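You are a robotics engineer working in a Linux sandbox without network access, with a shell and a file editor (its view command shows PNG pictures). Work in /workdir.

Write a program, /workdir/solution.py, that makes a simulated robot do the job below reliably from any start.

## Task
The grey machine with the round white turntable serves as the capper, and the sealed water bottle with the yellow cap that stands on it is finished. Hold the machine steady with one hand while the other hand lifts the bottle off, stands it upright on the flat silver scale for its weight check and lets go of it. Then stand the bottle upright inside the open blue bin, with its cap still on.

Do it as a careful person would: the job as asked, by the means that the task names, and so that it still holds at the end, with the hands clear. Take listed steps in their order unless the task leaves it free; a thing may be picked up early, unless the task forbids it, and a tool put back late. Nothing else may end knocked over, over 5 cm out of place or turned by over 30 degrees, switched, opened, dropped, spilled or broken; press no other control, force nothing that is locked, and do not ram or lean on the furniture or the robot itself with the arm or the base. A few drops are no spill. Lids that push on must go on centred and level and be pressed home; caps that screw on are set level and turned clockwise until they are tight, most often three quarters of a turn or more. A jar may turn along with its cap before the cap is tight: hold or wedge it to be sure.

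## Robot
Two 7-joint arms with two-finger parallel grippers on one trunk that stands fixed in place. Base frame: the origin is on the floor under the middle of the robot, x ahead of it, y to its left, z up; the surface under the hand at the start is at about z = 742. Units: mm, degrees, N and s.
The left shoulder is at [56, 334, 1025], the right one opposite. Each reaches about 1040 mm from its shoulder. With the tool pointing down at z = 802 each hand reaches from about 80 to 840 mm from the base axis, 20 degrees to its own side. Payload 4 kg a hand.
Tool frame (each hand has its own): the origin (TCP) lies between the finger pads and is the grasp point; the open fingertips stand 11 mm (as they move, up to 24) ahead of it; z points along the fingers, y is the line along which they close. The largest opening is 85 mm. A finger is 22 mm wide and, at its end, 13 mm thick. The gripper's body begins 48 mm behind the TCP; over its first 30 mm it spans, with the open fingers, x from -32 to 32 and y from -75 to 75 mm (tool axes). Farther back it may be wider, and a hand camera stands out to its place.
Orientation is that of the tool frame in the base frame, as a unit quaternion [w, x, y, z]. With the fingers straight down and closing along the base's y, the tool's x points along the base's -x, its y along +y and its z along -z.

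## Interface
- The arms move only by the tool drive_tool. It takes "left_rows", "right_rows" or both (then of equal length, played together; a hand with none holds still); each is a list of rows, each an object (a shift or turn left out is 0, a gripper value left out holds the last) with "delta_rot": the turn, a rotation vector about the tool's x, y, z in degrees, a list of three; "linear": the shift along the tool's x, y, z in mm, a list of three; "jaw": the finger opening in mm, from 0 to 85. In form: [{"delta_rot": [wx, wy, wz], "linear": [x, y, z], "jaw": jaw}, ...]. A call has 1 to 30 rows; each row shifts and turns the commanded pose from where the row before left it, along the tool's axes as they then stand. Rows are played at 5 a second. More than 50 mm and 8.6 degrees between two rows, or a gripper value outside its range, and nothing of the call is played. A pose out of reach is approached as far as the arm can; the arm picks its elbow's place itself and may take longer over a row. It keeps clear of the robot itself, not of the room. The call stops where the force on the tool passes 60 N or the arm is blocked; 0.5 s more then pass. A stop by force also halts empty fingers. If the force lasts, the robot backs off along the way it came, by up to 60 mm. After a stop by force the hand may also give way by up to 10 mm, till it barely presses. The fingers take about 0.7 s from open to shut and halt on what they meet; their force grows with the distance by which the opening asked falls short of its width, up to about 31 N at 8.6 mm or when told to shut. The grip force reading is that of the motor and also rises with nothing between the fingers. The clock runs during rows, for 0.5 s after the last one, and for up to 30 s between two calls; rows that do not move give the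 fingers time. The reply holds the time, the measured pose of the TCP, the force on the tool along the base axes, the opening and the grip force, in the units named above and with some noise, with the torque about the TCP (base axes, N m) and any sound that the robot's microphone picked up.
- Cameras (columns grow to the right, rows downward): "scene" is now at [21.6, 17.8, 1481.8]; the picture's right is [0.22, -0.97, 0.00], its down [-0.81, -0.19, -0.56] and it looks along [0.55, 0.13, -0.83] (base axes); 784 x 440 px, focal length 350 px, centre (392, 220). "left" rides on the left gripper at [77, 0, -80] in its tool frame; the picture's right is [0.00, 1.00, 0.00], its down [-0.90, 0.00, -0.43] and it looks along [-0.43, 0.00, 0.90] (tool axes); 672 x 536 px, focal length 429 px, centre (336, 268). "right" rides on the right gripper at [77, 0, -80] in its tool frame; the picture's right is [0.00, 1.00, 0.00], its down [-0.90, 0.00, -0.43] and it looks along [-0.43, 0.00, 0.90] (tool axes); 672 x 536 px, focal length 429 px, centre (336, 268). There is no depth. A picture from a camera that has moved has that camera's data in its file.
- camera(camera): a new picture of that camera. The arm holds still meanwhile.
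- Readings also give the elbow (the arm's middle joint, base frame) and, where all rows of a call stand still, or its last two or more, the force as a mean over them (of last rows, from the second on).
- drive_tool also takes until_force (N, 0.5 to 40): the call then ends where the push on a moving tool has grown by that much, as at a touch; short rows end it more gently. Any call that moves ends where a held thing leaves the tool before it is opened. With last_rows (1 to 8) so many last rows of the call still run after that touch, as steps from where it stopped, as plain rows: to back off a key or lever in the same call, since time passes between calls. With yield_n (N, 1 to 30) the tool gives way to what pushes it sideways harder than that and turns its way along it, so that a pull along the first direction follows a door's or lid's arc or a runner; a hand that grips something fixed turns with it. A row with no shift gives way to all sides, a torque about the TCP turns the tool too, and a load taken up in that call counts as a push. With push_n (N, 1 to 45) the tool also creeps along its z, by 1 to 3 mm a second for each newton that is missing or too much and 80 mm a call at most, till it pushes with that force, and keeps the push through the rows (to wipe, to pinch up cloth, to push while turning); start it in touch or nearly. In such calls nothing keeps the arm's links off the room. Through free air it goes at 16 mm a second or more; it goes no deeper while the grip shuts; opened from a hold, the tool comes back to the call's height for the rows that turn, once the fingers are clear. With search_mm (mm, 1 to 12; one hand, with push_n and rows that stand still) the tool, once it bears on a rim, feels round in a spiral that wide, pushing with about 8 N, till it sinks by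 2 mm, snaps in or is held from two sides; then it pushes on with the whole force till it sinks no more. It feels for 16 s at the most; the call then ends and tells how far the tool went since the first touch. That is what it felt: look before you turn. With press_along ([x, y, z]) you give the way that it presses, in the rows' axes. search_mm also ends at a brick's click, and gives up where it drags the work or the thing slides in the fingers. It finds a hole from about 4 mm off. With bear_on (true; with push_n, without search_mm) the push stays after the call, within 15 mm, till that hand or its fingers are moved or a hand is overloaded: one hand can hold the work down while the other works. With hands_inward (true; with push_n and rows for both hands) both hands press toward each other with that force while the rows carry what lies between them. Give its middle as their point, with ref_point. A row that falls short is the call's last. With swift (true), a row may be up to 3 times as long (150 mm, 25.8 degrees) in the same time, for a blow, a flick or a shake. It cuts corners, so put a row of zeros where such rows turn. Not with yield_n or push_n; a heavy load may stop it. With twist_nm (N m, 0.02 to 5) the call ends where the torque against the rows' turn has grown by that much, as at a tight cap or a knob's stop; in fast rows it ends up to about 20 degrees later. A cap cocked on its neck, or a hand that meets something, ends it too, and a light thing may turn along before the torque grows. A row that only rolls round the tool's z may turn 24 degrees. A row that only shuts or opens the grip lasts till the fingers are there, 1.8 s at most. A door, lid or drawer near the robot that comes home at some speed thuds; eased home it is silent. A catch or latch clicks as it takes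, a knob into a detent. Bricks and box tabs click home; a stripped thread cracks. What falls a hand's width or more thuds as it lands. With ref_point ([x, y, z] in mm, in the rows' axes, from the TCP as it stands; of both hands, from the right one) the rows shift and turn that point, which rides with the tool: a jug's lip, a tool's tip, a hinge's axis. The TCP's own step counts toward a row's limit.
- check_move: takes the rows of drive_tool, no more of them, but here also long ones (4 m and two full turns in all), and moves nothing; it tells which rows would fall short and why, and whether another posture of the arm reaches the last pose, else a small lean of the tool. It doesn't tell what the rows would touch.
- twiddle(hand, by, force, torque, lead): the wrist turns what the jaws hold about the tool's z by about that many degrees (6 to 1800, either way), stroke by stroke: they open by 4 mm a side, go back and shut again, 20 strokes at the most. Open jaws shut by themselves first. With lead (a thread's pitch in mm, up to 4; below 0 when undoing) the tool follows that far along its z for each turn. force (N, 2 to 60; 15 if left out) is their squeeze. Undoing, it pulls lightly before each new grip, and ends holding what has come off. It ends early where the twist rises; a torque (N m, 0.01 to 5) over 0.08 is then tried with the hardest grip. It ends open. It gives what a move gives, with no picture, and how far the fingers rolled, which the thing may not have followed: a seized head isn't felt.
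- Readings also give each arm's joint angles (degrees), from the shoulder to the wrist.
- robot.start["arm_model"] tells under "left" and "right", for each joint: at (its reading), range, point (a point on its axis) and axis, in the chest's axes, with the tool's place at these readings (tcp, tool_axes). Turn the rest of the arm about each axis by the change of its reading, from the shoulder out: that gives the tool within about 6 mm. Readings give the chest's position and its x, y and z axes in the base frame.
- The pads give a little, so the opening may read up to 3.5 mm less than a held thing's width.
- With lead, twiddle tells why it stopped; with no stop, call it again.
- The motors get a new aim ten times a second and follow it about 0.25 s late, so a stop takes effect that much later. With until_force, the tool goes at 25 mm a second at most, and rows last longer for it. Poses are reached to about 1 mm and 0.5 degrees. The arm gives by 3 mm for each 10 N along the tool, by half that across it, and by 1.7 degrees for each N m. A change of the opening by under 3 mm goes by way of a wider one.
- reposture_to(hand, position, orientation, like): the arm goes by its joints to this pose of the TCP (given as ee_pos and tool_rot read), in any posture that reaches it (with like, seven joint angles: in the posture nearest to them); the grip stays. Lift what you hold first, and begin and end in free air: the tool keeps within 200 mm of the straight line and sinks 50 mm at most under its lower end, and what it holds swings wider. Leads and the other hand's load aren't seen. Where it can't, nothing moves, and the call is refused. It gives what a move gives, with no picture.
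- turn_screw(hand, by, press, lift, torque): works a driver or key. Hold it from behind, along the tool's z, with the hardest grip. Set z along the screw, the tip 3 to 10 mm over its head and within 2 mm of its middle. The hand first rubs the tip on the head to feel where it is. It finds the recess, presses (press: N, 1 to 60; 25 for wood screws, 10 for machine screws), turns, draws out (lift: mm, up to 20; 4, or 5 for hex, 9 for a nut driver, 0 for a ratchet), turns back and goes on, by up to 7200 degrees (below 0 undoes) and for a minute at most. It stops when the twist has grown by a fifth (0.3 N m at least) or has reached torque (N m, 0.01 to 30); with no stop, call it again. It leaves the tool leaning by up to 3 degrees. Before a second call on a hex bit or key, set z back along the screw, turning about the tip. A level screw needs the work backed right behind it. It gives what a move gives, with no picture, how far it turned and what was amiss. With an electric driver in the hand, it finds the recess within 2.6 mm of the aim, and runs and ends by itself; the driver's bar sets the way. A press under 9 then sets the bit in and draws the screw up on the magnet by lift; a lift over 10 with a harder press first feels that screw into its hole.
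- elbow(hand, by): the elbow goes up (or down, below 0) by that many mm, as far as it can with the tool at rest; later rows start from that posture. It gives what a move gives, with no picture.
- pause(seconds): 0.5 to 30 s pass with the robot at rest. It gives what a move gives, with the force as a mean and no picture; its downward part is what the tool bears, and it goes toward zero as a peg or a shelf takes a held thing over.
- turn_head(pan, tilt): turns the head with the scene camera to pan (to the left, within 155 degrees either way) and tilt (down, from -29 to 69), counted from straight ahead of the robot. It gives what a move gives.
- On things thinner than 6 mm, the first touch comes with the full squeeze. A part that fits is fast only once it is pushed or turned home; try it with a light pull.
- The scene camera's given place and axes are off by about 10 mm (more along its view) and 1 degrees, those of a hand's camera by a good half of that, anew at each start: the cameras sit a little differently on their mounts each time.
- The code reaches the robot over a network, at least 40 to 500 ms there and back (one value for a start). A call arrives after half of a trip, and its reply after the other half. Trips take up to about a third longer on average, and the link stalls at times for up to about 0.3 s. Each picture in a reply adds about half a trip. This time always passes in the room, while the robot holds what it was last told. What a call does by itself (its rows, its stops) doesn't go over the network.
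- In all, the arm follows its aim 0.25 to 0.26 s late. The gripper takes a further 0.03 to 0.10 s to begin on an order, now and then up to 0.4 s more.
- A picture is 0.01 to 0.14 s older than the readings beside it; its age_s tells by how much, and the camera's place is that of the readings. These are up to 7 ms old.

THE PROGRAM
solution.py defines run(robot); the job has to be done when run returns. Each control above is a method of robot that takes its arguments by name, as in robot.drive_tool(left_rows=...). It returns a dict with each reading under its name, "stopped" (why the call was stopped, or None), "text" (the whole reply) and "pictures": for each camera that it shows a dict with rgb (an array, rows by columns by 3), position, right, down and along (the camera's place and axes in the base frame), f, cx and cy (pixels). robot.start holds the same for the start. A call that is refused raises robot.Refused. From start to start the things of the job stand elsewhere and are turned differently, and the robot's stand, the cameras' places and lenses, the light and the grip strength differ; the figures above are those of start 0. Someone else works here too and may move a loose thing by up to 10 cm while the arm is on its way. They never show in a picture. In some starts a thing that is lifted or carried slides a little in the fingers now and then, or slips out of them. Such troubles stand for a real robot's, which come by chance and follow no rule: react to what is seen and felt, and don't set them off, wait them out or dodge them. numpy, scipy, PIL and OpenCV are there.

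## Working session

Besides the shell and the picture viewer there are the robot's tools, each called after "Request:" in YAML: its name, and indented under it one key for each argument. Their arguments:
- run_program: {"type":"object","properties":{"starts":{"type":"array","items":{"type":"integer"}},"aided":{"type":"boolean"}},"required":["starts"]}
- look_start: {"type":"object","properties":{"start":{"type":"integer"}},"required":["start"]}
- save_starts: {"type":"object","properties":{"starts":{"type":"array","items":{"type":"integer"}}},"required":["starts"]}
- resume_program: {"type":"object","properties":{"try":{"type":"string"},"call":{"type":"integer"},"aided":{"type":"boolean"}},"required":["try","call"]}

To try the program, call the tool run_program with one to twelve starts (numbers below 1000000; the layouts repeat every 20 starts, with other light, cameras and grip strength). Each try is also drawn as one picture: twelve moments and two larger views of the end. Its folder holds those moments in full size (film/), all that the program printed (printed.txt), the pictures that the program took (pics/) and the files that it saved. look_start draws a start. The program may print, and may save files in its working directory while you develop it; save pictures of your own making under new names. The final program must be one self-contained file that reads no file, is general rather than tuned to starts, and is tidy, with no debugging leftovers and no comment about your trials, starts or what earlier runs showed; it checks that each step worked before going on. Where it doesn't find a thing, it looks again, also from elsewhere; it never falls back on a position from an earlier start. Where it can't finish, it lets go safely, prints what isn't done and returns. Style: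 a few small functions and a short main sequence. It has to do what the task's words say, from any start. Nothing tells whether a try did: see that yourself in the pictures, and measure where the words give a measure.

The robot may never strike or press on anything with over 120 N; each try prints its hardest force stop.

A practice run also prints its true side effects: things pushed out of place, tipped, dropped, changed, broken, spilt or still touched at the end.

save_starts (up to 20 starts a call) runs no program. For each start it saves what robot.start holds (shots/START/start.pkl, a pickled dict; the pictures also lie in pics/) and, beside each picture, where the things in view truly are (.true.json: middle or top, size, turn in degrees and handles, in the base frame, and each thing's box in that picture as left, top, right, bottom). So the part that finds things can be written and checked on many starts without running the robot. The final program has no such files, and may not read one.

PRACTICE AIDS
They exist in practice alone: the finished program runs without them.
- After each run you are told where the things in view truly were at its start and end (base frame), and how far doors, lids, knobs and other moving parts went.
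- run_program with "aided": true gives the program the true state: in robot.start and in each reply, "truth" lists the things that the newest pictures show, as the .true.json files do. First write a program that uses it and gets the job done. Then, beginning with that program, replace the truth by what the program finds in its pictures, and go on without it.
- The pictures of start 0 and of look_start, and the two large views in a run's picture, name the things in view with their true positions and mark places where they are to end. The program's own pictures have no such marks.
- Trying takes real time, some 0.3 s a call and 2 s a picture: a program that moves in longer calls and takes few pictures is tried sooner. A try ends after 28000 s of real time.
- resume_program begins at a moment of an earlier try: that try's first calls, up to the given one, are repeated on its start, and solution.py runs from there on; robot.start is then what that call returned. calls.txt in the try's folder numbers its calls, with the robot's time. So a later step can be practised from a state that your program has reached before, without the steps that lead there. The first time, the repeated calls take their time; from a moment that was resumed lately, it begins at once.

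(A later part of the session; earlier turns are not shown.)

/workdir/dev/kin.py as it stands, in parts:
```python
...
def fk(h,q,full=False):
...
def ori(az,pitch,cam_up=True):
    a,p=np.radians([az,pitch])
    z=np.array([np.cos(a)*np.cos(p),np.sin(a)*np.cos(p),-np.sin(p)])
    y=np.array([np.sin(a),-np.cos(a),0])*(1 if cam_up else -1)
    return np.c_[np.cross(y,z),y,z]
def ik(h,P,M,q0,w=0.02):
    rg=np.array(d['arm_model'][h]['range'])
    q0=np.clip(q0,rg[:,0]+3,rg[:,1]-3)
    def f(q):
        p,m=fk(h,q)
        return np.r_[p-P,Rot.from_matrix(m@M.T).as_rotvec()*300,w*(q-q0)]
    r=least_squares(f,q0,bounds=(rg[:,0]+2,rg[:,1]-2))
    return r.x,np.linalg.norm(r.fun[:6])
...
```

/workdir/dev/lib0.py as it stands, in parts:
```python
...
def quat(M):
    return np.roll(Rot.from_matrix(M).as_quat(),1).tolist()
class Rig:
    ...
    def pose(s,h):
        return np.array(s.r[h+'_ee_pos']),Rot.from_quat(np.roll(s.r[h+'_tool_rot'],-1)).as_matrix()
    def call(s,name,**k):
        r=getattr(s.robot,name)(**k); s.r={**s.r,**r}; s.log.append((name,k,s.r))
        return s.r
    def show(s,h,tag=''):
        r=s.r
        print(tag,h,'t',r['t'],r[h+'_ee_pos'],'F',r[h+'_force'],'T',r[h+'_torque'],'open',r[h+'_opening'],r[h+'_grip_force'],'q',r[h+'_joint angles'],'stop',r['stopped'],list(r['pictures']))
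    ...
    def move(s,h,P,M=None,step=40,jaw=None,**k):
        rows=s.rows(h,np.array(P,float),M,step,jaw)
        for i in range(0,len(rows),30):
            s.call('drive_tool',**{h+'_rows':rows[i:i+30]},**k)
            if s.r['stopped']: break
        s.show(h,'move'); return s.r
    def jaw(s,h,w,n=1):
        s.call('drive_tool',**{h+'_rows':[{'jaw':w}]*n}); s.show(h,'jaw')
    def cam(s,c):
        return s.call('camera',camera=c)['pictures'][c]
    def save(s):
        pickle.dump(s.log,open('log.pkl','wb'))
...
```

```bash
cd /workdir; sed -n 18,27p runs/004_start1/calls.txt; python3 - <<'E'
import pickle
L=pickle.load(open('runs/004_start1/log.pkl','rb'))
for i in (16,19,22,25):
    n,k,r=L[i]; print(k); print(r['left_tool_rot'],r['left_torque'],r['left_elbow'],r['left_grip_force'])
for i in (20,23): print(L[i][2]['pictures']['left']['position'], L[i][2]['text'][:300])
E
cat > dev/e3.py <<'E'
def run(robot):
    g=Rig(robot); up=np.array([0,0,1.])
    g.show('left'); p,m=g.pose('left')
    rows=g.rows('left',p+up*25,step=10)
    print(robot.check_move(left_rows=rows)['text'])
    g.call('drive_tool',left_rows=rows); g.show('left'); print(g.r['left_tool_rot'])
    g.call('pause',seconds=2); g.show('left'); print(g.r['left_tool_rot'])
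    g.call('drive_tool',left_rows=rows); g.show('left'); print(g.r['left_tool_rot'])
    g.call('pause',seconds=2); g.show('left')
    for i in range(5):
        g.call('drive_tool',left_rows=[{'linear':(m.T@[-13,7.5,0]).tolist()}]); g.show('left')
E
cat dev/lib0.py dev/e3.py > solution.py
```

```text
18 30.9 s camera
19 31.0 s camera
20 33.2 s drive_tool
21 33.3 s camera
22 33.4 s camera
23 34.6 s drive_tool
24 34.7 s camera
25 34.9 s camera
26 37.7 s drive_tool
27 37.8 s camera
{'left_rows': [{'linear': [-0.18936382289444925, 0.37002215819531137, 13.569665929811743], 'delta_rot': [0.0010899045465769057, 0.05260499829615103, 0.017664894795780164]}, {'linear': [-0.20170833050638234, 0.37034057020971106, 13.569479360429838], 'delta_rot': [0.0010899045465769057, 0.05260499829615103, 0.017664894795780164]}, {'linear': [-0.2140525628616179, 0.3706627844673732, 13.569281451212277], 'delta_rot': [0.0010899045465769057, 0.05260499829615103, 0.017664894795780164]}, {'linear': [-0.226396508376564, 0.3709888006659374, 13.569072202344774], 'delta_rot': [0.0010899045465769057, 0.05260499829615103, 0.017664894795780164]}, {'linear': [-0.2387401554679031, 0.37131861849947817, 13.568851614023682], 'delta_rot': [0.0010899045465769057, 0.05260499829615103, 0.017664894795780164]}]}
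[0.138, 0.814, -0.22, 0.519] [0.02, 0.04, 0.01] [349.3, 89.5, 1210.8] 0.0
{'left_rows': [{'jaw': 0}]}
[0.139, 0.814, -0.219, 0.521] [-0.03, -0.03, -0.01] [349.6, 92.3, 1211.4] 21.4
{'left_rows': [{'linear': [6.9779798531934665, 0.4504764062261131, -4.045155190489601], 'delta_rot': [-0.0010867196986403102, -0.07108481975240834, -0.03957322166583472]}, {'linear': [6.972642983533379, 0.45537094194703026, -4.053800620244941], 'delta_rot': [-0.0010867196986403102, -0.07108481975240834, -0.03957322166583472]}, {'linear': [6.967292012611868, 0.46026195062508335, -4.062439327188398], 'delta_rot': [-0.0010867196986403102, -0.07108481975240834, -0.03957322166583472]}]}
[0.134, 0.819, -0.221, 0.512] [0.0, -0.04, -0.03] [348.5, 87.8, 1216.3] 21.3
{'left_rows': [{'linear': [-6.4174233968841135, -6.845448557642448, -20.117653890730704], 'delta_rot': [-0.029381214739575407, 0.1544651387524405, -0.047775782448868244]}, {'linear': [-6.357453764263587, -6.840453059629705, -20.13838301978811], 'delta_rot': [-0.029381214739575407, 0.1544651387524405, -0.047775782448868244]}, {'linear': [-6.297432659664201, -6.835396947011225, -20.1589478284761], 'delta_rot': [-0.029381214739575407, 0.1544651387524405, -0.047775782448868244]}, {'linear': [-6.237360576835585, -6.830280261379943, -20.17934814762305], 'delta_rot': [-0.029381214739575407, 0.1544651387524405, -0.047775782448868244]}, {'linear': [-6.177238009946739, -6.825103044827075, -20.19958380941049], 'delta_rot': [-0.029381214739575407, 0.1544651387524405, -0.047775782448868244]}, {'linear': [-6.117065453581953, -6.819865339941793, -20.219654647374462], 'delta_rot': [-0.029381214739575407, 0.1544651387524405, -0.047775782448868244]}, {'linear': [-6.056843402736746, -6.814567189810851, -20.239560496406902], 'delta_rot': [-0.029381214739575407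, 0.1544651387524405, -0.047775782448868244]}]}
[0.143, 0.81, -0.217, 0.525] [0.02, 0.03, 0.01] [301.1, 211.9, 1348.4] 21.6
[ 824.  -178.4 1109.2] taken
[ 822.3 -179.6 1112.1] taken
```

Request:
resume_program:
  try: "004_start1"
  call: 20
  aided: true

```text
start 1: the program ran to its end; ended at 47 s after 10 calls; force stops 0; side effects: scanner is still touched; bottle/cap is still touched; picture: runs/005_start1/film.png
truly, at the start (base frame, mm): turntable scanner middle [873.0, -200.0, 874.0], turned 180.0 degrees; water bottle middle [860.0, -200.0, 906.0], turned 180.0 degrees; bench scale pan top [653.0, 30.0, 758.0], turned -90.0 degrees; parts bin top [349.0, 79.0, 744.0], turned 94.0 degrees; nut bin middle [349.0, 79.0, 802.0], turned 94.0 degrees; bench scale tare button middle [549.0, -25.0, 759.0], slid to -0.0 (shut 0.0, open 2.0); bench sponge middle [600.0, -170.0, 756.0]; bench scale middle [635.0, 30.0, 749.0], turned -90.0 degrees; pad of test slips middle [615.0, 260.0, 744.0], turned -88.0 degrees; flat plug middle [578.0, -425.0, 745.0], turned -124.0 degrees
truly, at the end (base frame, mm): turntable scanner middle [873.0, -200.0, 874.0], turned 180.0 degrees; water bottle middle [792.0, -162.0, 925.0], turned -180.0 degrees; bench scale pan top [653.0, 30.0, 758.0], turned -90.0 degrees; parts bin top [349.0, 79.0, 744.0], turned 94.0 degrees; scanner platter middle [860.0, -200.0, 796.0], turned to 0.1 degrees (shut 0.0, open 360.0); scanner run key middle [747.0, -114.0, 791.0], slid to -0.0 (shut 0.0, open 2.0); lens flap middle [969.0, -200.0, 945.0], turned to 0.3 degrees (shut 0.0, open 120.0); bench sponge middle [600.0, -170.0, 756.0]; barrel plug middle [633.0, -443.0, 745.0], turned -138.0 degrees;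 flat plug middle [578.0, -425.0, 745.0], turned -124.0 degrees; bench scale tare button middle [549.0, -25.0, 759.0], slid to -0.0 (shut 0.0, open 2.0); turntable scanner plug middle [1014.0, 5.0, 825.0], turned -90.0 degrees; turntable scanner cord middle [960.0, -25.0, 752.0]; bench scale middle [635.0, 30.0, 749.0], turned -90.0 degrees; gauge plunger middle [875.0, 175.0, 1063.0], slid to -0.0 (shut 0.0, open 85.0); power lead middle [557.0, -580.0, 745.0]
truly, parts that move: bench scale tare button slides from 0 (shut) to 2 (open) mm: -0 at the start, -0 to -0 on the way, -0 at the end; scanner run key slides from 0 (shut) to 2 (open) mm: -0 at the start, -0 to -0 on the way, -0 at the end; lens flap turns from 0 (shut) to 120 (open) degrees: 0 at the start, 0 to 0.3 on the way, 0.3 at the end; scanner platter turns from 0 (shut) to 360 (open) degrees: -0 at the start, -0 to 0.1 on the way, 0.1 at the end; gauge plunger slides from 0 (shut) to 85 (open) mm: -0 at the start, -0 to -0 on the way, -0 at the end
 left t 34.7 [859.3, -197.7, 1003.8] F [-1.4, 0.2, 0.3] T [-0.08, 0.1, -0.02] open 30.7 21.5 q [40.4, 63.3, 18.6, 42.0, -27.6, 12.3, 11.4] stop None []
every row is in reach
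 left t 35.9 [858.4, -197.2, 1006.9] F [0.2, 1.2, -3.9] T [0.0, 0.01, 0.0] open 30.7 22.0 q [40.8, 63.3, 20.3, 40.6, -27.1, 15.0, 10.0] stop None []
[0.133, 0.821, -0.223, 0.508]
 left t 38.5 [858.4, -197.1, 1008.3] F [0.1, -0.6, -4.6] T [-0.03, 0.02, -0.03] open 30.7 22.2 q [40.8, 63.2, 20.3, 40.6, -27.1, 15.0, 10.0] stop None []
[0.134, 0.82, -0.223, 0.509]
 left t 40.2 [857.2, -199.4, 1021.6] F [-0.9, -0.3, -3.3] T [-0.02, 0.04, -0.03] open 30.7 21.5 q [41.2, 63.0, 22.0, 38.2, -26.3, 18.5, 7.9] stop stopped in row 3 (left hand): the arm was blocked; the commanded pose is now the measured one []
[0.132, 0.824, -0.225, 0.503]
 left t 42.8 [857.2, -199.6, 1021.1] F [0.0, -0.5, -4.3] T [0.05, -0.03, -0.02] open 30.7 21.6 q [41.2, 63.1, 22.1, 38.2, -26.3, 18.5, 7.8] stop None []
 left t 43.5 [843.2, -191.9, 1009.8] F [-0.3, 0.1, -4.0] T [-0.03, -0.01, 0.0] open 30.7 21.7 q [41.7, 60.4, 19.6, 45.4, -26.2, 14.3, 10.4] stop None []
 left t 44.5 [830.1, -183.9, 1021.0] F [0.2, -0.3, -3.5] T [-0.01, -0.01, -0.03] open 30.7 21.8 q [41.8, 57.0, 17.6, 51.0, -25.9, 11.3, 12.1] stop None []
 left t 45.3 [819.2, -177.2, 1020.5] F [-0.5, 1.2, -4.0] T [0.0, 0.02, 0.03] open 30.7 21.8 q [41.6, 54.9, 15.8, 55.6, -25.6, 8.6, 13.5] stop None []
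 left t 46.2 [805.7, -169.5, 1022.6] F [0.9, -0.1, -4.1] T [0.02, 0.0, -0.01] open 30.7 21.8 q [41.6, 52.4, 14.2, 60.3, -25.2, 6.1, 14.4] stop None []
 left t 47.0 [792.2, -162.8, 1022.5] F [0.3, -0.1, -4.1] T [-0.02, -0.02, 0.03] open 30.7 21.9 q [41.6, 50.3, 12.7, 64.8, -24.8, 3.4, 15.2] stop None []
```

```bash
cd /workdir; cat > dev/k3.py <<'E'
import sys; sys.path.insert(0,'dev')
from kin import *
np.set_printoptions(precision=0,suppress=True,linewidth=150)
def tau(q,load=0.43,h='left'):
    P,M,p=fk(h,q,True); S,E,W=p[1],p[3],p[5]
    u=(E-S)/np.linalg.norm(E-S); f=(W-E)/np.linalg.norm(W-E); z=M[:,2]
    ms=[(1.164,S+u*100),(1.164,S+u*328),(.93,E+f*75),(.678,E+f*272),(.678,W+z*45),(.5,W+z*136),(0.95,W+z*215),(load,P)]
    T=sum(np.cross((c-S)/1000,[0,0,-9.81*m]) for m,c in ms)
    ax=np.cross([0,0,1],u); ax/=np.linalg.norm(ax)
    return T@ax
if __name__=='__main__':
  for q in ([40.8,63.3,20.3,40.6,-27.1,15,10],[41.7,60.4,19.6,45.4,-26.2,14.3,10.4],[41.8,57,17.6,51,-25.9,11.3,12.1]): print(round(tau(q),1),round(tau(q,0),1))
  for z in (1003,920):
   for pitch in (-10,0,10,25,32):
    for az in (-15,-34,-50):
        out=[]
        for j3 in (-90,-45,0,45,90):
            q,e=ik('left',np.array([860,-200,z]),ori(az,pitch),np.array([35+j3/6,63,j3,42,0,0,-j3]),w=np.array([0,0,1,0,0,0,0.01])*0.05)
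            out.append(f'{tau(q):.1f}/{q[2]:.0f}' if e<2 else '--')
        print(z,pitch,az,out)
E
python3 dev/k3.py
```

```text
33.5 29.5
32.8 28.8
32.0 28.1
1003 -10 -15 ['33.5/-90', '34.0/-45', '34.1/0', '33.1/45', '32.1/90']
1003 -10 -34 ['32.1/-90', '33.0/-45', '33.7/-0', '32.9/45', '31.9/90']
1003 -10 -50 ['32.2/-90', '33.1/-45', '34.0/-0', '33.8/45', '33.1/90']
1003 0 -15 ['33.4/-90', '33.8/-45', '33.8/0', '32.7/45', '31.8/90']
1003 0 -34 ['31.9/-90', '32.6/-45', '33.4/-0', '32.6/45', '31.6/90']
1003 0 -50 ['32.0/-90', '32.7/-45', '33.7/-0', '33.5/45', '33.0/90']
1003 10 -15 ['33.5/-90', '33.7/-45', '33.7/0', '32.7/45', '32.0/90']
1003 10 -34 ['32.1/-90', '32.6/-45', '33.2/-0', '32.5/45', '31.8/90']
1003 10 -50 ['32.2/-90', '32.7/-45', '33.6/-0', '33.5/45', '33.1/90']
1003 25 -15 ['34.4/-90', '34.3/-45', '34.2/0', '33.6/45', '33.4/90']
1003 25 -34 ['33.2/-90', '33.3/-45', '33.6/-0', '33.2/45', '33.0/90']
1003 25 -50 ['33.5/-90', '33.6/-45', '34.0/-0', '34.1/45', '34.0/90']
1003 32 -15 ['35.0/-90', '34.9/-45', '34.7/0', '34.6/45', '34.5/90']
1003 32 -34 ['34.1/-90', '34.0/-45', '34.1/-0', '33.9/45', '33.9/90']
1003 32 -50 ['34.5/-90', '34.5/-45', '34.6/-0', '34.7/45', '34.8/90']
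920 -10 -15 ['33.6/-90', '34.2/-45', '34.3/0', '33.4/45', '32.3/90']
920 -10 -34 ['32.2/-90', '33.2/-45', '34.0/-0', '33.2/45', '32.0/90']
920 -10 -50 ['32.4/-90', '33.3/-45', '34.2/-0', '34.0/45', '33.2/90']
920 0 -15 ['33.4/-90', '34.0/-45', '34.1/0', '33.0/45', '31.9/90']
920 0 -34 ['31.9/-90', '32.9/-45', '33.7/-0', '32.9/45', '31.7/90']
920 0 -50 ['32.0/-90', '33.0/-45', '34.0/-0', '33.8/45', '33.0/90']
920 10 -15 ['33.5/-90', '34.0/-45', '34.0/0', '33.0/45', '32.1/90']
920 10 -34 ['32.1/-90', '32.9/-45', '33.6/-0', '32.8/45', '31.9/90']
920 10 -50 ['32.2/-90', '33.0/-45', '34.0/-0', '33.7/45', '33.1/90']
920 25 -15 ['34.3/-90', '34.4/-45', '34.4/0', '33.7/45', '33.2/90']
920 25 -34 ['33.1/-90', '33.5/-45', '33.9/-0', '33.4/45', '32.9/90']
920 25 -50 ['33.3/-90', '33.7/-45', '34.3/-0', '34.2/45', '34.0/90']
920 32 -15 ['34.9/-90', '34.9/-45', '34.8/0', '34.4/45', '34.2/90']
920 32 -34 ['33.9/-90', '34.1/-45', '34.3/-0', '34.0/45', '33.8/90']
920 32 -50 ['34.2/-90', '34.4/-45', '34.7/-0', '34.7/45', '34.7/90']
```

```bash
cd /workdir; cat > dev/e4.py <<'E'
def run(robot):
    g=Rig(robot); T={}; out=[]; up=np.array([0,0,1.])
    def say(*a): out.append(' '.join(map(str,a)))
    def see(c,tag):
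        g.cam(c); g.log[-1][1]['tag']=tag
        for t in g.r['truth']: T[t['name']]=t
    def pos(n): t=T[n]; return np.array(t.get('centre',t.get('top')))
    def state(tag,cams=('left',)):
        for c in cams: see(c,tag)
        p,m=g.pose('left'); t=T['water bottle']
        say(tag,'t',g.r['t'],'b',t['centre'],'tilt',t['tilt'],'rel',np.array(t['centre'])-p,'open',g.r['left_opening'],'F',g.r['left_force'][2],'RF',g.r['right_force'][2],'bin',pos('nut bin')[:2],'sc',pos('bench scale pan')[:2],'m',pos('turntable scanner')[:2])
    def quiet(h,tag=''):
        ex=[l for l in g.r['text'].split('\n') if not l.startswith(('left','right','chest','head','t:')) and 'as much as was asked' not in l]
        if ex: say('   STOP',h,g.r['t'],g.r[h+'_ee_pos'],g.r[h+'_force'],ex)
    g.show=quiet
    def azi(p): return np.degrees(np.arctan2(p[1]-334,p[0]-56))
    for t in robot.start['truth']: T[t['name']]=t
    try:
        Mr=ori(60,70,False)
        g.call('reposture_to',hand='right',position=[480,-480,1080],orientation=quat(Mr),like=[-28,18,8,82,-23,83,-81])
        s=pos('bench scale pan')
        g.call('reposture_to',hand='left',position=[s[0]-10,s[1]-20,1130],orientation=quat(ori(-35,45)),like=[20,20,0,90,0,30,0])
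        state('survey',('left','scene'))
        c=pos('turntable scanner')+[-118,-80,0]; c[2]=790
        g.move('right',c-Mr[:,2]*24+up*120+[0,-30,0],Mr,jaw=0); see('right','corner')
        c=pos('turntable scanner')+[-118,-80,0]; c[2]=790
        g.move('right',c-Mr[:,2]*24+up*25,Mr)
        g.move('right',c-Mr[:,2]*24-up*15,Mr,until_force=4,step=4)
        g.call('drive_tool',right_rows=[{}]*5,push_n=10,bear_on=True,press_along=(Mr.T@-up).tolist())
        say('hold',g.r['right_ee_pos'],g.r['right_force'],g.r['stopped'])
        for d in (150,60,4):
            b=pos('water bottle'); neck=np.array([b[0],b[1],1003]); az=azi(b); M=ori(az,17); z=M[:,2]
            g.move('left',neck-d*z,M,step=40 if d>10 else 15); state('near%d'%d)
        g.jaw('left',0)
        M2=ori(az,13); p,_=g.pose('left')
        g.move('left',p-310*z+310*M2[:,2]+up*6,M2,step=8); state('lift',('left','scene'))
        s=pos('bench scale pan'); M=ori(-50,17); z=M[:,2]; P=np.array([s[0],s[1],1025])-4*z
        g.move('left',P,M,step=25); state('over',('left','scene'))
        s=pos('bench scale pan'); P=np.array([s[0],s[1],758+204])-4*z
        g.move('left',P+up*15,M,step=20)
        g.move('left',P-up*25,M,step=3,until_force=3); state('down')
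        g.jaw('left',85); p,_=g.pose('left')
        g.move('left',p-60*z+up*30,M); state('free')
        p,_=g.pose('right'); g.move('right',p+up*120,Mr); g.move('right',[480,-480,1080],Mr)
        M=ori(-30,75); z=M[:,2]
        for d in (130,60,0):
            b=pos('water bottle'); top=np.array([b[0],b[1],b[2]+106-12])
            g.move('left',top-z*d,M,step=40 if d else 15); state('above%d'%d,('left','scene') if d==130 else ('left',))
        g.jaw('left',0)
        g.move('left',top+up*25,M,step=10); state('lift2')
        g.move('left',top+up*130,M,step=25)
        k=pos('nut bin'); P=np.array([k[0],k[1],top[2]+130])
        g.move('left',P,M,step=25); state('overbin',('left','scene'))
        k=pos('nut bin'); P=np.array([k[0],k[1],top[2]+130]); g.move('left',P,M,step=25)
        P[2]=top[2]-14
        g.move('left',P+up*15,M,step=20)
        g.move('left',P-up*25,M,step=3,until_force=3); state('down2')
        g.jaw('left',85); p,_=g.pose('left')
        g.move('left',p-130*z,M); state('end',('left','scene'))
    finally:
        g.save(); open('out.txt','w').write('\n'.join(out)+'\n')
E
cat dev/lib0.py dev/e4.py > solution.py
```

```text
(no output)
```

Request:
run_program:
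  starts: [21,22,23,24,25,26,28,29]
  aided: true

```text
start 21: the program ran to its end; ended at 91 s after 52 calls; force stops 0; side effects: none; picture: runs/006_start21/film.png
truly, at the start (base frame, mm): turntable scanner middle [873.0, -200.0, 874.0], turned 180.0 degrees; water bottle middle [860.0, -200.0, 906.0], turned 180.0 degrees; bench scale pan top [653.0, 30.0, 758.0], turned -90.0 degrees; parts bin top [349.0, 79.0, 744.0], turned 94.0 degrees; nut bin middle [349.0, 79.0, 802.0], turned 94.0 degrees; flat plug middle [578.0, -425.0, 745.0], turned -124.0 degrees; bench sponge middle [600.0, -170.0, 756.0]; bench scale tare button middle [549.0, -25.0, 759.0], slid to -0.0 (shut 0.0, open 2.0); barrel plug middle [633.0, -443.0, 745.0], turned -138.0 degrees; bench scale middle [635.0, 30.0, 749.0], turned -90.0 degrees; pad of test slips middle [615.0, 260.0, 744.0], turned -88.0 degrees; lid middle [860.0, -200.0, 1009.0], turned 180.0 degrees; gauge plunger middle [875.0, 175.0, 1063.0], slid to -0.0 (shut 0.0, open 85.0)
truly, at the end (base frame, mm): turntable scanner middle [873.0, -200.0, 874.0], turned 180.0 degrees; water bottle middle [348.0, 78.0, 850.0], turned 163.0 degrees; bench scale pan top [653.0, 30.0, 758.0], turned -90.0 degrees; lid middle [348.0, 78.0, 954.0], turned 163.0 degrees; nut bin middle [349.0, 79.0, 802.0], turned 94.0 degrees; flat plug middle [578.0, -425.0, 745.0], turned -124.0 degrees; power lead middle [557.0, -580.0, 745.0]; data lead middle [535.0, -619.0, 744.0]; barrel plug middle [633.0, -443.0, 745.0], turned -138.0 degrees; bench scale tare button middle [549.0, -25.0, 759.0], slid to -0.0 (shut 0.0, open 2.0); red lead middle [584.0, -720.0, 745.0]
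truly, parts that move: bench scale tare button slides from 0 (shut) to 2 (open) mm: -0 at the start, -0 to -0 on the way, -0 at the end; gauge plunger slides from 0 (shut) to 85 (open) mm: -0 at the start, -0 to -0 on the way, -0 at the end; scanner run key slides from 0 (shut) to 2 (open) mm: -0 at the start, -0 to -0 on the way, -0 at the end; gauge zero key slides from 0 (shut) to 2 (open) mm: -0 at the start, -0 to -0 on the way, -0 at the end; scanner platter turns from 0 (shut) to 360 (open) degrees: -0 at the start, -0.1 to -0 on the way, -0.1 at the end; lens flap turns from 0 (shut) to 120 (open) degrees: 0 at the start, 0 to 0.4 on the way, 0.4 at the end; gauge power key slides from 0 (shut) to 2 (open) mm: -0 at the start, -0 to -0 on the way, -0 at the end

start 22: the program ran to its end; ended at 83 s after 52 calls; force stops 0; side effects: none; picture: runs/006_start22/film.png
truly, at the start (base frame, mm): turntable scanner middle [823.0, -150.0, 874.0], turned 180.0 degrees; water bottle middle [810.0, -150.0, 906.0], turned 180.0 degrees; bench scale pan top [603.0, 80.0, 758.0], turned -90.0 degrees; parts bin top [303.0, 353.0, 744.0], turned -178.0 degrees; bench sponge middle [550.0, -120.0, 756.0]; lid middle [810.0, -150.0, 1009.0], turned 180.0 degrees; scanner run key middle [697.0, -64.0, 791.0], slid to -0.0 (shut 0.0, open 2.0); bench scale tare button middle [499.0, 25.0, 759.0], slid to -0.0 (shut 0.0, open 2.0); flat plug middle [528.0, -375.0, 745.0], turned -124.0 degrees; nut bin middle [303.0, 353.0, 802.0], turned -178.0 degrees; barrel plug middle [583.0, -393.0, 745.0], turned -138.0 degrees; scanner platter middle [810.0, -150.0, 796.0], turned to -0.0 degrees (shut 0.0, open 360.0); bench scale middle [585.0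, 80.0, 749.0], turned -90.0 degrees; lens flap middle [919.0, -150.0, 945.0], turned to 0.0 degrees (shut 0.0, open 120.0); pad of test slips middle [565.0, 310.0, 744.0], turned -88.0 degrees; gauge plunger middle [825.0, 225.0, 1063.0], slid to -0.0 (shut 0.0, open 85.0)
truly, at the end (base frame, mm): turntable scanner middle [823.0, -150.0, 874.0], turned 180.0 degrees; water bottle middle [298.0, 355.0, 850.0], turned 161.0 degrees; bench scale pan top [603.0, 80.0, 758.0], turned -90.0 degrees; lid middle [298.0, 355.0, 954.0], turned 161.0 degrees; nut bin middle [303.0, 353.0, 802.0], turned -178.0 degrees; power lead middle [507.0, -530.0, 745.0]; data lead middle [485.0, -569.0, 744.0]; flat plug middle [528.0, -375.0, 745.0], turned -124.0 degrees; barrel plug middle [583.0, -393.0, 745.0], turned -138.0 degrees; red lead middle [534.0, -670.0, 745.0]; data lead plug middle [556.0, -705.0, 745.0], turned -179.0 degrees; pad of test slips middle [565.0, 310.0, 744.0], turned -88.0 degrees
truly, parts that move: scanner run key slides from 0 (shut) to 2 (open) mm: -0 at the start, -0 to -0 on the way, -0 at the end; bench scale tare button slides from 0 (shut) to 2 (open) mm: -0 at the start, -0 to -0 on the way, -0 at the end; scanner platter turns from 0 (shut) to 360 (open) degrees: -0 at the start, -0 to -0 on the way, 0 at the end; lens flap turns from 0 (shut) to 120 (open) degrees: 0 at the start, 0 to 0.3 on the way, 0.3 at the end; gauge plunger slides from 0 (shut) to 85 (open) mm: -0 at the start, -0 to -0 on the way, -0 at the end; gauge zero key slides from 0 (shut) to 2 (open) mm: -0 at the start, -0 to -0 on the way, -0 at the end; gauge power key slides from 0 (shut) to 2 (open) mm: -0 at the start, -0 to -0 on the way, -0 at the end

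start 23: the program ran to its end; ended at 75 s after 52 calls; force stops 0; side effects: none; picture: runs/006_start23/film.png
truly, at the start (base frame, mm): turntable scanner middle [823.0, -100.0, 874.0], turned -180.0 degrees; water bottle middle [810.0, -100.0, 906.0], turned -180.0 degrees; bench scale pan top [603.0, 130.0, 758.0], turned -90.0 degrees; parts bin top [337.0, 196.0, 744.0], turned 6.0 degrees; bench sponge middle [550.0, -70.0, 756.0]; nut bin middle [337.0, 196.0, 802.0], turned 6.0 degrees; bench scale tare button middle [499.0, 75.0, 759.0], slid to -0.0 (shut 0.0, open 2.0); lid middle [810.0, -100.0, 1009.0], turned 180.0 degrees; bench scale middle [585.0, 130.0, 749.0], turned -90.0 degrees; flat plug middle [529.0, -325.0, 745.0], turned -124.0 degrees; scanner run key middle [697.0, -14.0, 791.0], slid to -0.0 (shut 0.0, open 2.0); barrel plug middle [583.0, -343.0, 745.0], turned -138.0 degrees; gauge plunger middle [825.0, 275.0, 1063.0], slid to -0.0 (shut 0.0, open 85.0); pad of test slips middle [565.0, 360.0, 744.0], turned -88.0 degrees; scanner platter middle [810.0, -100.0, 796.0], turned to -0.0 degrees (shut 0.0, open 360.0)
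truly, at the end (base frame, mm): turntable scanner middle [823.0, -100.0, 874.0], turned -180.0 degrees; water bottle middle [335.0, 196.0, 850.0], turned 160.0 degrees; bench scale pan top [603.0, 130.0, 758.0], turned -90.0 degrees; lid middle [335.0, 196.0, 954.0], turned 160.0 degrees; nut bin middle [337.0, 196.0, 802.0], turned 5.0 degrees; power lead middle [507.0, -480.0, 745.0]; data lead middle [486.0, -519.0, 744.0]; flat plug middle [529.0, -325.0, 745.0], turned -124.0 degrees; barrel plug middle [583.0, -343.0, 745.0], turned -138.0 degrees; bench scale tare button middle [499.0, 75.0, 759.0], slid to -0.0 (shut 0.0, open 2.0); bench scale middle [585.0, 130.0, 749.0], turned -90.0 degrees; pad of test slips middle [565.0, 360.0, 744.0], turned -88.0 degrees
truly, parts that move: bench scale tare button slides from 0 (shut) to 2 (open) mm: -0 at the start, -0 to -0 on the way, -0 at the end; scanner run key slides from 0 (shut) to 2 (open) mm: -0 at the start, -0 to -0 on the way, -0 at the end; gauge plunger slides from 0 (shut) to 85 (open) mm: -0 at the start, -0 to -0 on the way, -0 at the end; scanner platter turns from 0 (shut) to 360 (open) degrees: -0 at the start, -0 to -0 on the way, 0 at the end; gauge zero key slides from 0 (shut) to 2 (open) mm: -0 at the start, -0 to -0 on the way, -0 at the end; lens flap turns from 0 (shut) to 120 (open) degrees: 0 at the start, 0 to 0.3 on the way, 0.3 at the end; gauge power key slides from 0 (shut) to 2 (open) mm: -0 at the start, -0 to -0 on the way, -0 at the end

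start 24: the program ran to its end; ended at 73 s after 52 calls; force stops 0; side effects: none; picture: runs/006_start24/film.png
truly, at the start (base frame, mm): turntable scanner middle [823.0, -200.0, 874.0], turned 180.0 degrees; water bottle middle [810.0, -200.0, 906.0], turned 180.0 degrees; bench scale pan top [603.0, 30.0, 758.0], turned -90.0 degrees; parts bin top [334.0, 351.0, 744.0], turned 43.0 degrees; data lead middle [485.0, -619.0, 744.0]; power lead middle [507.0, -580.0, 745.0]; nut bin middle [334.0, 351.0, 802.0], turned 43.0 degrees; pad of test slips middle [565.0, 260.0, 744.0], turned -88.0 degrees; lead sleeve middle [495.0, -717.0, 745.0], turned -177.0 degrees; gauge plunger middle [825.0, 175.0, 1063.0], slid to -0.0 (shut 0.0, open 85.0); bench scale tare button middle [499.0, -25.0, 759.0], slid to -0.0 (shut 0.0, open 2.0); flat plug middle [528.0, -425.0, 745.0], turned -124.0 degrees; bench scale middle [585.0, 30.0, 749.0], turned -90.0 degrees; red lead middle [534.0, -720.0, 745.0]; barrel plug middle [583.0, -443.0, 745.0], turned -138.0 degrees; data lead plug middle [556.0, -755.0, 745.0], turned -179.0 degrees
truly, at the end (base frame, mm): turntable scanner middle [823.0, -200.0, 874.0], turned 180.0 degrees; water bottle middle [335.0, 352.0, 850.0], turned 165.0 degrees; bench scale pan top [603.0, 30.0, 758.0], turned -90.0 degrees; lid middle [335.0, 352.0, 954.0], turned 165.0 degrees; nut bin middle [334.0, 351.0, 802.0], turned 43.0 degrees; flat plug middle [528.0, -425.0, 745.0], turned -124.0 degrees; power lead middle [507.0, -580.0, 745.0]; barrel plug middle [583.0, -443.0, 745.0], turned -138.0 degrees; data lead middle [485.0, -619.0, 744.0]; rubber stamp middle [530.0, 540.0, 779.0], turned -90.0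 degrees; red lead middle [534.0, -720.0, 745.0]; batch slip middle [570.0, 410.0, 740.0]; pad of test slips middle [565.0, 260.0, 744.0], turned -88.0 degrees; data lead plug middle [556.0, -755.0, 745.0], turned -179.0 degrees
truly, parts that move: gauge plunger slides from 0 (shut) to 85 (open) mm: -0 at the start, -0 to -0 on the way, -0 at the end; bench scale tare button slides from 0 (shut) to 2 (open) mm: -0 at the start, -0 to -0 on the way, -0 at the end; scanner run key slides from 0 (shut) to 2 (open) mm: -0 at the start, -0 to -0 on the way, -0 at the end; gauge zero key slides from 0 (shut) to 2 (open) mm: -0 at the start, -0 to -0 on the way, -0 at the end; scanner platter turns from 0 (shut) to 360 (open) degrees: -0 at the start, -0 to -0 on the way, -0 at the end; lens flap turns from 0 (shut) to 120 (open) degrees: 0 at the start, 0 to 0.3 on the way, 0.3 at the end; gauge power key slides from 0 (shut) to 2 (open) mm: -0 at the start, -0 to -0 on the way, -0 at the end

start 25: the program ran to its end; ended at 93 s after 52 calls; force stops 0; side effects: none; picture: runs/006_start25/film.png
truly, at the start (base frame, mm): turntable scanner middle [823.0, -150.0, 874.0], turned 180.0 degrees; water bottle middle [810.0, -150.0, 906.0], turned 180.0 degrees; bench scale pan top [603.0, 80.0, 758.0], turned -90.0 degrees; parts bin top [384.0, 124.0, 744.0], turned -1.0 degrees; nut bin middle [384.0, 124.0, 802.0], turned -1.0 degrees; bench sponge middle [550.0, -120.0, 756.0]; lid middle [810.0, -150.0, 1009.0], turned 180.0 degrees; bench scale tare button middle [499.0, 25.0, 759.0], slid to -0.0 (shut 0.0, open 2.0); flat plug middle [528.0, -375.0, 745.0], turned -124.0 degrees; scanner run key middle [697.0, -64.0, 791.0],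 slid to -0.0 (shut 0.0, open 2.0); bench scale middle [585.0, 80.0, 749.0], turned -90.0 degrees; barrel plug middle [583.0, -393.0, 745.0], turned -138.0 degrees; pad of test slips middle [565.0, 310.0, 744.0], turned -88.0 degrees; gauge plunger middle [825.0, 225.0, 1063.0], slid to -0.0 (shut 0.0, open 85.0); scanner platter middle [810.0, -150.0, 796.0], turned to -0.0 degrees (shut 0.0, open 360.0); lens flap middle [919.0, -150.0, 945.0], turned to 0.0 degrees (shut 0.0, open 120.0)
truly, at the end (base frame, mm): turntable scanner middle [823.0, -150.0, 874.0], turned 180.0 degrees; water bottle middle [384.0, 124.0, 850.0], turned 162.0 degrees; bench scale pan top [603.0, 80.0, 758.0], turned -90.0 degrees; lid middle [384.0, 124.0, 954.0], turned 162.0 degrees; nut bin middle [384.0, 124.0, 802.0], turned -1.0 degrees; power lead middle [507.0, -530.0, 745.0]; data lead middle [485.0, -569.0, 744.0]; flat plug middle [528.0, -375.0, 745.0], turned -124.0 degrees; barrel plug middle [583.0, -393.0, 745.0], turned -138.0 degrees; bench scale tare button middle [499.0, 25.0, 759.0], slid to -0.0 (shut 0.0, open 2.0); red lead middle [534.0, -670.0, 745.0]; bench scale middle [585.0, 80.0, 749.0], turned -90.0 degrees; data lead plug middle [556.0, -705.0, 745.0], turned -179.0 degrees; pad of test slips middle [565.0, 310.0, 744.0], turned -88.0 degrees
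truly, parts that move: bench scale tare button slides from 0 (shut) to 2 (open) mm: -0 at the start, -0 to -0 on the way, -0 at the end; scanner run key slides from 0 (shut) to 2 (open) mm: -0 at the start, -0 to -0 on the way, -0 at the end; gauge plunger slides from 0 (shut) to 85 (open) mm: -0 at the start, -0 to -0 on the way, -0 at the end; scanner platter turns from 0 (shut) to 360 (open) degrees: -0 at the start, -0.1 to -0 on the way, -0.1 at the end; lens flap turns from 0 (shut) to 120 (open) degrees: 0 at the start, 0 to 0.4 on the way, 0.4 at the end; gauge zero key slides from 0 (shut) to 2 (open) mm: -0 at the start, -0 to -0 on the way, -0 at the end; gauge power key slides from 0 (shut) to 2 (open) mm: -0 at the start, -0 to -0 on the way, -0 at the end

start 26: the program ran to its end; ended at 76 s after 52 calls; force stops 0; side effects: none; picture: runs/006_start26/film.png
truly, at the start (base frame, mm): turntable scanner middle [823.0, -200.0, 874.0], turned 180.0 degrees; water bottle middle [810.0, -200.0, 906.0], turned 180.0 degrees; bench scale pan top [603.0, 30.0, 758.0], turned -90.0 degrees; parts bin top [300.0, 393.0, 744.0], turned 175.0 degrees; data lead middle [485.0, -619.0, 744.0]; power lead middle [507.0, -580.0, 745.0]; bench scale tare button middle [499.0, -25.0, 759.0], slid to -0.0 (shut 0.0, open 2.0); gauge plunger middle [825.0, 175.0, 1063.0], slid to -0.0 (shut 0.0, open 85.0); pad of test slips middle [565.0, 260.0, 744.0], turned -88.0 degrees; bench scale middle [585.0, 30.0, 749.0], turned -90.0 degrees; lead sleeve middle [495.0, -717.0, 745.0], turned -177.0 degrees; flat plug middle [528.0, -425.0, 745.0], turned -124.0 degrees; nut bin middle [300.0, 393.0, 802.0], turned 175.0 degrees; red lead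 middle [534.0, -720.0, 745.0]; barrel plug middle [583.0, -443.0, 745.0], turned -138.0 degrees; power lead plug middle [572.0, -732.0, 745.0], turned 157.0 degrees
truly, at the end (base frame, mm): turntable scanner middle [823.0, -200.0, 874.0], turned 180.0 degrees; water bottle middle [303.0, 390.0, 850.0], turned 165.0 degrees; bench scale pan top [603.0, 30.0, 758.0], turned -90.0 degrees; lid middle [303.0, 390.0, 954.0], turned 165.0 degrees; nut bin middle [300.0, 393.0, 802.0], turned 175.0 degrees; flat plug middle [528.0, -425.0, 745.0], turned -124.0 degrees; power lead middle [507.0, -580.0, 745.0]; barrel plug middle [583.0, -443.0, 745.0], turned -138.0 degrees; data lead middle [485.0, -619.0, 744.0]; rubber stamp middle [530.0, 540.0, 779.0], turned -90.0 degrees; batch slip middle [570.0, 410.0, 740.0]
truly, parts that move: bench scale tare button slides from 0 (shut) to 2 (open) mm: -0 at the start, -0 to -0 on the way, -0 at the end; gauge plunger slides from 0 (shut) to 85 (open) mm: -0 at the start, -0 to -0 on the way, -0 at the end; scanner run key slides from 0 (shut) to 2 (open) mm: -0 at the start, -0 to -0 on the way, -0 at the end; scanner platter turns from 0 (shut) to 360 (open) degrees: -0 at the start, -0.1 to -0 on the way, -0.1 at the end; lens flap turns from 0 (shut) to 120 (open) degrees: 0 at the start, 0 to 0.3 on the way, 0.3 at the end; gauge zero key slides from 0 (shut) to 2 (open) mm: -0 at the start, -0 to -0 on the way, -0 at the end; gauge power key slides from 0 (shut) to 2 (open) mm: -0 at the start, -0 to -0 on the way, -0 at the end

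start 28: the program ran to its end; ended at 71 s after 52 calls; force stops 0; side effects: none; picture: runs/006_start28/film.png
truly, at the start (base frame, mm): turntable scanner middle [873.0, -100.0, 874.0], turned 180.0 degrees; water bottle middle [860.0, -100.0, 906.0], turned 180.0 degrees; bench scale pan top [653.0, 130.0, 758.0], turned -90.0 degrees; parts bin top [388.0, 234.0, 744.0], turned 150.0 degrees; nut bin middle [388.0, 234.0, 802.0], turned 150.0 degrees; bench sponge middle [600.0, -70.0, 756.0]; bench scale tare button middle [549.0, 75.0, 759.0], slid to -0.0 (shut 0.0, open 2.0); flat plug middle [578.0, -325.0, 745.0], turned -124.0 degrees; lid middle [860.0, -100.0, 1009.0], turned 180.0 degrees; bench scale middle [635.0, 130.0, 749.0], turned -90.0 degrees; scanner run key middle [747.0, -14.0, 791.0], slid to -0.0 (shut 0.0, open 2.0)
truly, at the end (base frame, mm): turntable scanner middle [873.0, -100.0, 874.0], turned 180.0 degrees; water bottle middle [389.0, 233.0, 850.0], turned 158.0 degrees; bench scale pan top [653.0, 130.0, 758.0], turned -90.0 degrees; lid middle [389.0, 233.0, 954.0], turned 158.0 degrees; nut bin middle [388.0, 234.0, 802.0], turned 150.0 degrees; data lead middle [536.0, -519.0, 744.0]; power lead middle [557.0, -480.0, 745.0]; lead sleeve middle [545.0, -617.0, 745.0], turned -177.0 degrees; red lead middle [584.0, -620.0, 745.0]; flat plug middle [578.0, -325.0, 745.0], turned -124.0 degrees; barrel plug middle [633.0, -343.0, 745.0], turned -138.0 degrees; power lead plug middle [622.0, -632.0, 745.0], turned 157.0 degrees; data lead plug middle [606.0, -655.0, 745.0], turned -179.0 degrees; bench scale tare button middle [549.0, 75.0, 759.0], slid to -0.0 (shut 0.0, open 2.0); pad of test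 slips middle [615.0, 360.0, 744.0], turned -88.0 degrees; bench scale middle [635.0, 130.0, 749.0], turned -90.0 degrees
truly, parts that move: bench scale tare button slides from 0 (shut) to 2 (open) mm: -0 at the start, -0 to -0 on the way, -0 at the end; scanner run key slides from 0 (shut) to 2 (open) mm: -0 at the start, -0 to -0 on the way, -0 at the end; gauge plunger slides from 0 (shut) to 85 (open) mm: -0 at the start, -0 to -0 on the way, -0 at the end; scanner platter turns from 0 (shut) to 360 (open) degrees: -0 at the start, -0.1 to -0 on the way, -0.1 at the end; lens flap turns from 0 (shut) to 120 (open) degrees: 0 at the start, 0 to 0.3 on the way, 0.3 at the end; gauge zero key slides from 0 (shut) to 2 (open) mm: -0 at the start, -0 to -0 on the way, -0 at the end; gauge power key slides from 0 (shut) to 2 (open) mm: -0 at the start, -0 to -0 on the way, -0 at the end

start 29: the program ran to its end; ended at 100 s after 52 calls; force stops 0; side effects: none; picture: runs/006_start29/film.png
truly, at the start (base frame, mm): turntable scanner middle [873.0, -100.0, 874.0], turned 180.0 degrees; water bottle middle [860.0, -100.0, 906.0], turned 180.0 degrees; bench scale pan top [653.0, 130.0, 758.0], turned -90.0 degrees; parts bin top [383.0, 469.0, 744.0], turned -86.0 degrees; bench scale tare button middle [549.0, 75.0, 759.0], slid to -0.0 (shut 0.0, open 2.0); bench scale middle [635.0, 130.0, 749.0], turned -90.0 degrees; nut bin middle [383.0, 469.0, 802.0], turned -86.0 degrees; pad of test slips middle [615.0, 360.0, 744.0], turned -88.0 degrees
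truly, at the end (base frame, mm): turntable scanner middle [873.0, -100.0, 874.0], turned 180.0 degrees; water bottle middle [385.0, 467.0, 850.0], turned 159.0 degrees; bench scale pan top [653.0, 130.0, 758.0], turned -90.0 degrees; parts bin top [383.0, 469.0, 744.0], turned -86.0 degrees; lid middle [385.0, 467.0, 954.0], turned 159.0 degrees; nut bin middle [383.0, 469.0, 802.0], turned -86.0 degrees; data lead middle [536.0, -519.0, 744.0]; power lead middle [557.0, -480.0, 745.0]; flat plug middle [578.0, -325.0, 745.0], turned -124.0 degrees; barrel plug middle [633.0, -343.0, 745.0], turned -138.0 degrees; rubber stamp middle [580.0, 640.0, 779.0], turned -90.0 degrees; batch slip middle [620.0, 510.0, 740.0]; pad of test slips middle [615.0, 360.0, 744.0], turned -88.0 degrees
truly, parts that move: bench scale tare button slides from 0 (shut) to 2 (open) mm: -0 at the start, -0 to -0 on the way, -0 at the end; gauge plunger slides from 0 (shut) to 85 (open) mm: -0 at the start, -0 to -0 on the way, -0 at the end; scanner run key slides from 0 (shut) to 2 (open) mm: -0 at the start, -0 to -0 on the way, -0 at the end; gauge zero key slides from 0 (shut) to 2 (open) mm: -0 at the start, -0 to -0 on the way, -0 at the end; scanner platter turns from 0 (shut) to 360 (open) degrees: -0 at the start, -0 to -0 on the way, -0 at the end; lens flap turns from 0 (shut) to 120 (open) degrees: 0 at the start, 0 to 0.4 on the way, 0.4 at the end; gauge power key slides from 0 (shut) to 2 (open) mm: -0 at the start, -0 to -0 on the way, -0 at the end
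```

```bash
cd /workdir; cat runs/006_start21/out.txt | cut -c1-150; for s in 22 23 24 25 26 28 29; do echo == $s; grep -E "STOP|^lift|^over|^down" runs/006_start$s/out.txt | sed 's/ bin .*//; s/ RF.*//' | cut -c1-200; done
```

```text
survey t 20.1 b [860.0, -200.0, 906.0] tilt 0 rel [ 217.7 -209.7 -223.8] open 85.3 F 1.0 RF 0.3 bin [349.  79.] sc [653.  30.] m [ 873. -200.]
hold [750.6, -286.5, 816.1] [-4.3, -0.6, 10.2] None
near150 t 32.4 b [860.0, -200.0, 906.0] tilt 0 rel [ 119.6  -79.  -142.3] open 85.3 F 0.0 RF 9.8 bin [349.  79.] sc [653.  30.] m [ 873. -200.]
near60 t 34.4 b [860.0, -200.0, 906.0] tilt 0 rel [  47.4  -31.3 -114. ] open 85.3 F 0.5 RF 10.8 bin [349.  79.] sc [653.  30.] m [ 873. -200.]
near4 t 36.7 b [860.0, -200.0, 906.0] tilt 0 rel [  4.2  -3.  -98.1] open 85.3 F 0.6 RF 9.6 bin [349.  79.] sc [653.  30.] m [ 873. -200.]
lift t 41.3 b [871.0, -206.0, 930.0] tilt 4 rel [  9.1  -6.6 -99.6] open 31.0 F -3.6 RF 10.5 bin [349.  79.] sc [653.  30.] m [ 873. -200.]
over t 45.9 b [655.0, 28.0, 927.0] tilt 0 rel [  3.4  -4.5 -99.1] open 31.0 F -4.8 RF 10.7 bin [349.  79.] sc [653.  30.] m [ 873. -200.]
down t 51.7 b [653.0, 29.0, 865.0] tilt 0 rel [  2.5  -4.1 -98.7] open 31.0 F -1.6 RF 10.3 bin [349.  79.] sc [653.  30.] m [ 873. -200.]
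free t 55.3 b [653.0, 29.0, 864.0] tilt 0 rel [  39.8  -48.4 -147.6] open 85.3 F 0.0 RF 9.2 bin [349.  79.] sc [653.  30.] m [ 873. -200.]
above130 t 63.5 b [653.0, 29.0, 864.0] tilt 0 rel [  29.8  -16.5 -220. ] open 85.3 F -0.1 RF 0.3 bin [349.  79.] sc [653.  30.] m [ 873. -200.]
above60 t 66.0 b [653.0, 29.0, 864.0] tilt 0 rel [  12.2   -8.  -152.5] open 85.3 F 0.3 RF 0.3 bin [349.  79.] sc [653.  30.] m [ 873. -200.]
above0 t 68.4 b [653.0, 29.0, 864.0] tilt 0 rel [  0.1   0.4 -93.6] open 85.3 F 0.6 RF -0.4 bin [349.  79.] sc [653.  30.] m [ 873. -200.]
lift2 t 72.2 b [652.0, 29.0, 890.0] tilt 0 rel [ -0.4  -0.2 -92.8] open 31.3 F -3.8 RF 0.2 bin [349.  79.] sc [653.  30.] m [ 873. -200.]
overbin t 78.2 b [347.0, 77.0, 996.0] tilt 0 rel [ -0.3  -0.7 -92.4] open 31.3 F -4.0 RF -0.1 bin [349.  79.] sc [653.  30.] m [ 873. -200.]
down2 t 85.2 b [349.0, 78.0, 851.0] tilt 0 rel [ -0.2  -0.8 -92.2] open 31.3 F -3.3 RF 0.8 bin [349.  79.] sc [653.  30.] m [ 873. -200.]
end t 89.9 b [348.0, 78.0, 850.0] tilt 0 rel [  29.3  -16.8 -217.9] open 85.1 F -0.5 RF 0.1 bin [349.  79.] sc [653.  30.] m [ 873. -200.]
== 22
lift t 40.3 b [820.0, -157.0, 932.0] tilt 3 rel [  7.8  -3.5 -99.4] open 31.0 F -4.1
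over t 44.4 b [600.0, 82.0, 926.0] tilt 1 rel [  2.5  -2.2 -98.3] open 31.0 F -3.5
down t 48.7 b [604.0, 83.0, 865.0] tilt 1 rel [  2.1  -0.5 -98.4] open 31.0 F -4.2
lift2 t 66.8 b [605.0, 84.0, 890.0] tilt 1 rel [  1.4   0.5 -92.5] open 31.5 F -3.4
overbin t 73.0 b [302.0, 352.0, 991.0] tilt 1 rel [ -0.4   0.2 -93.6] open 31.3 F -3.7
down2 t 79.0 b [301.0, 353.0, 851.0] tilt 2 rel [ -1.6   0.6 -93.5] open 31.3 F -3.1
== 23
lift t 35.2 b [820.0, -105.0, 932.0] tilt 3 rel [  9.7  -5.1 -97.5] open 30.6 F -3.9
over t 39.6 b [605.0, 129.0, 927.0] tilt 0 rel [  4.5  -3.5 -97.3] open 30.6 F -4.1
down t 43.6 b [603.0, 128.0, 865.0] tilt 0 rel [  3.2  -4.  -97.2] open 30.6 F -2.9
lift2 t 60.6 b [602.0, 130.0, 888.0] tilt 1 rel [ -0.7   0.1 -95.2] open 31.0 F -4.2
overbin t 66.3 b [336.0, 196.0, 994.0] tilt 0 rel [ -0.6  -0.2 -95. ] open 31.0 F -4.2
down2 t 71.5 b [335.0, 196.0, 851.0] tilt 0 rel [ -1.5   0.3 -94.4] open 31.0 F -4.5
== 24
lift t 28.9 b [820.0, -206.0, 934.0] tilt 4 rel [  8.1  -6.2 -97.5] open 31.3 F -3.7
over t 33.6 b [604.0, 27.0, 926.0] tilt 0 rel [  2.8  -3.2 -98.8] open 31.3 F -4.2
down t 37.8 b [603.0, 30.0, 865.0] tilt 0 rel [  2.5  -3.4 -98.2] open 31.3 F -3.3
lift2 t 55.7 b [602.0, 29.0, 888.0] tilt 1 rel [ -0.3   0.4 -94. ] open 30.8 F -4.9
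overbin t 62.2 b [333.0, 350.0, 995.0] tilt 1 rel [  0.3  -0.4 -94. ] open 30.8 F -3.3
down2 t 68.0 b [335.0, 351.0, 851.0] tilt 0 rel [  0.4  -0.5 -93.7] open 30.8 F -3.8
== 25
lift t 41.6 b [821.0, -157.0, 933.0] tilt 4 rel [  8.9  -4.9 -98.4] open 31.1 F -4.1
over t 47.2 b [603.0, 80.0, 926.0] tilt 0 rel [  1.3  -2.9 -98.1] open 30.7 F -3.2
down t 52.6 b [603.0, 81.0, 865.0] tilt 0 rel [  2.6  -2.4 -98.1] open 30.9 F -4.1
lift2 t 74.3 b [604.0, 81.0, 890.0] tilt 0 rel [  0.2  -1.  -92.9] open 30.8 F -4.3
overbin t 80.0 b [385.0, 123.0, 995.0] tilt 0 rel [  1.   -0.5 -92.7] open 30.8 F -3.2
down2 t 87.1 b [385.0, 124.0, 851.0] tilt 0 rel [  0.8  -0.3 -93. ] open 30.8 F -3.3
== 26
lift t 30.1 b [820.0, -208.0, 932.0] tilt 4 rel [  7.5  -6.8 -98.2] open 31.4 F -4.6
over t 34.2 b [602.0, 31.0, 927.0] tilt 0 rel [  2.8  -2.  -99.9] open 31.4 F -4.3
down t 38.4 b [601.0, 29.0, 865.0] tilt 1 rel [  1.1  -3.4 -97.9] open 31.4 F -1.1
lift2 t 58.9 b [601.0, 28.0, 890.0] tilt 0 rel [  1.7  -0.8 -94.9] open 31.0 F -4.2
overbin t 66.0 b [304.0, 394.0, 995.0] tilt 0 rel [  1.7  -1.  -94.6] open 31.0 F -3.1
down2 t 71.8 b [302.0, 391.0, 851.0] tilt 0 rel [  1.7  -0.9 -94.2] open 31.0 F -3.1
== 28
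lift t 35.2 b [872.0, -104.0, 931.0] tilt 4 rel [   8.8   -4.9 -100. ] open 31.1 F -4.8
over t 38.6 b [652.0, 129.0, 926.0] tilt 0 rel [   2.4   -3.7 -101.2] open 31.1 F -4.1
down t 41.8 b [652.0, 130.0, 865.0] tilt 1 rel [   1.3   -2.2 -100.5] open 31.1 F -1.7
lift2 t 58.0 b [652.0, 129.0, 889.0] tilt 0 rel [ -0.4  -1.3 -92.5] open 30.6 F -4.7
overbin t 62.8 b [390.0, 233.0, 995.0] tilt 0 rel [  1.5  -1.4 -93.1] open 30.6 F -4.8
down2 t 67.9 b [389.0, 233.0, 851.0] tilt 0 rel [  0.8  -1.4 -92.6] open 30.6 F -3.5
== 29
lift t 43.9 b [871.0, -105.0, 932.0] tilt 3 rel [  8.8  -4.9 -99.3] open 31.1 F -3.9
over t 49.2 b [651.0, 128.0, 925.0] tilt 0 rel [  2.9  -4.5 -99.8] open 31.1 F -4.5
down t 54.8 b [653.0, 127.0, 865.0] tilt 0 rel [  2.6  -3.5 -98.8] open 31.1 F -0.5
lift2 t 79.5 b [655.0, 124.0, 888.0] tilt 1 rel [  1.7  -1.  -93.9] open 31.0 F -4.5
overbin t 86.9 b [385.0, 469.0, 992.0] tilt 0 rel [  2.   -1.  -95.4] open 31.0 F -4.7
down2 t 94.3 b [385.0, 467.0, 851.0] tilt 0 rel [  1.5  -1.6 -94.7] open 31.0 F -3.1
```

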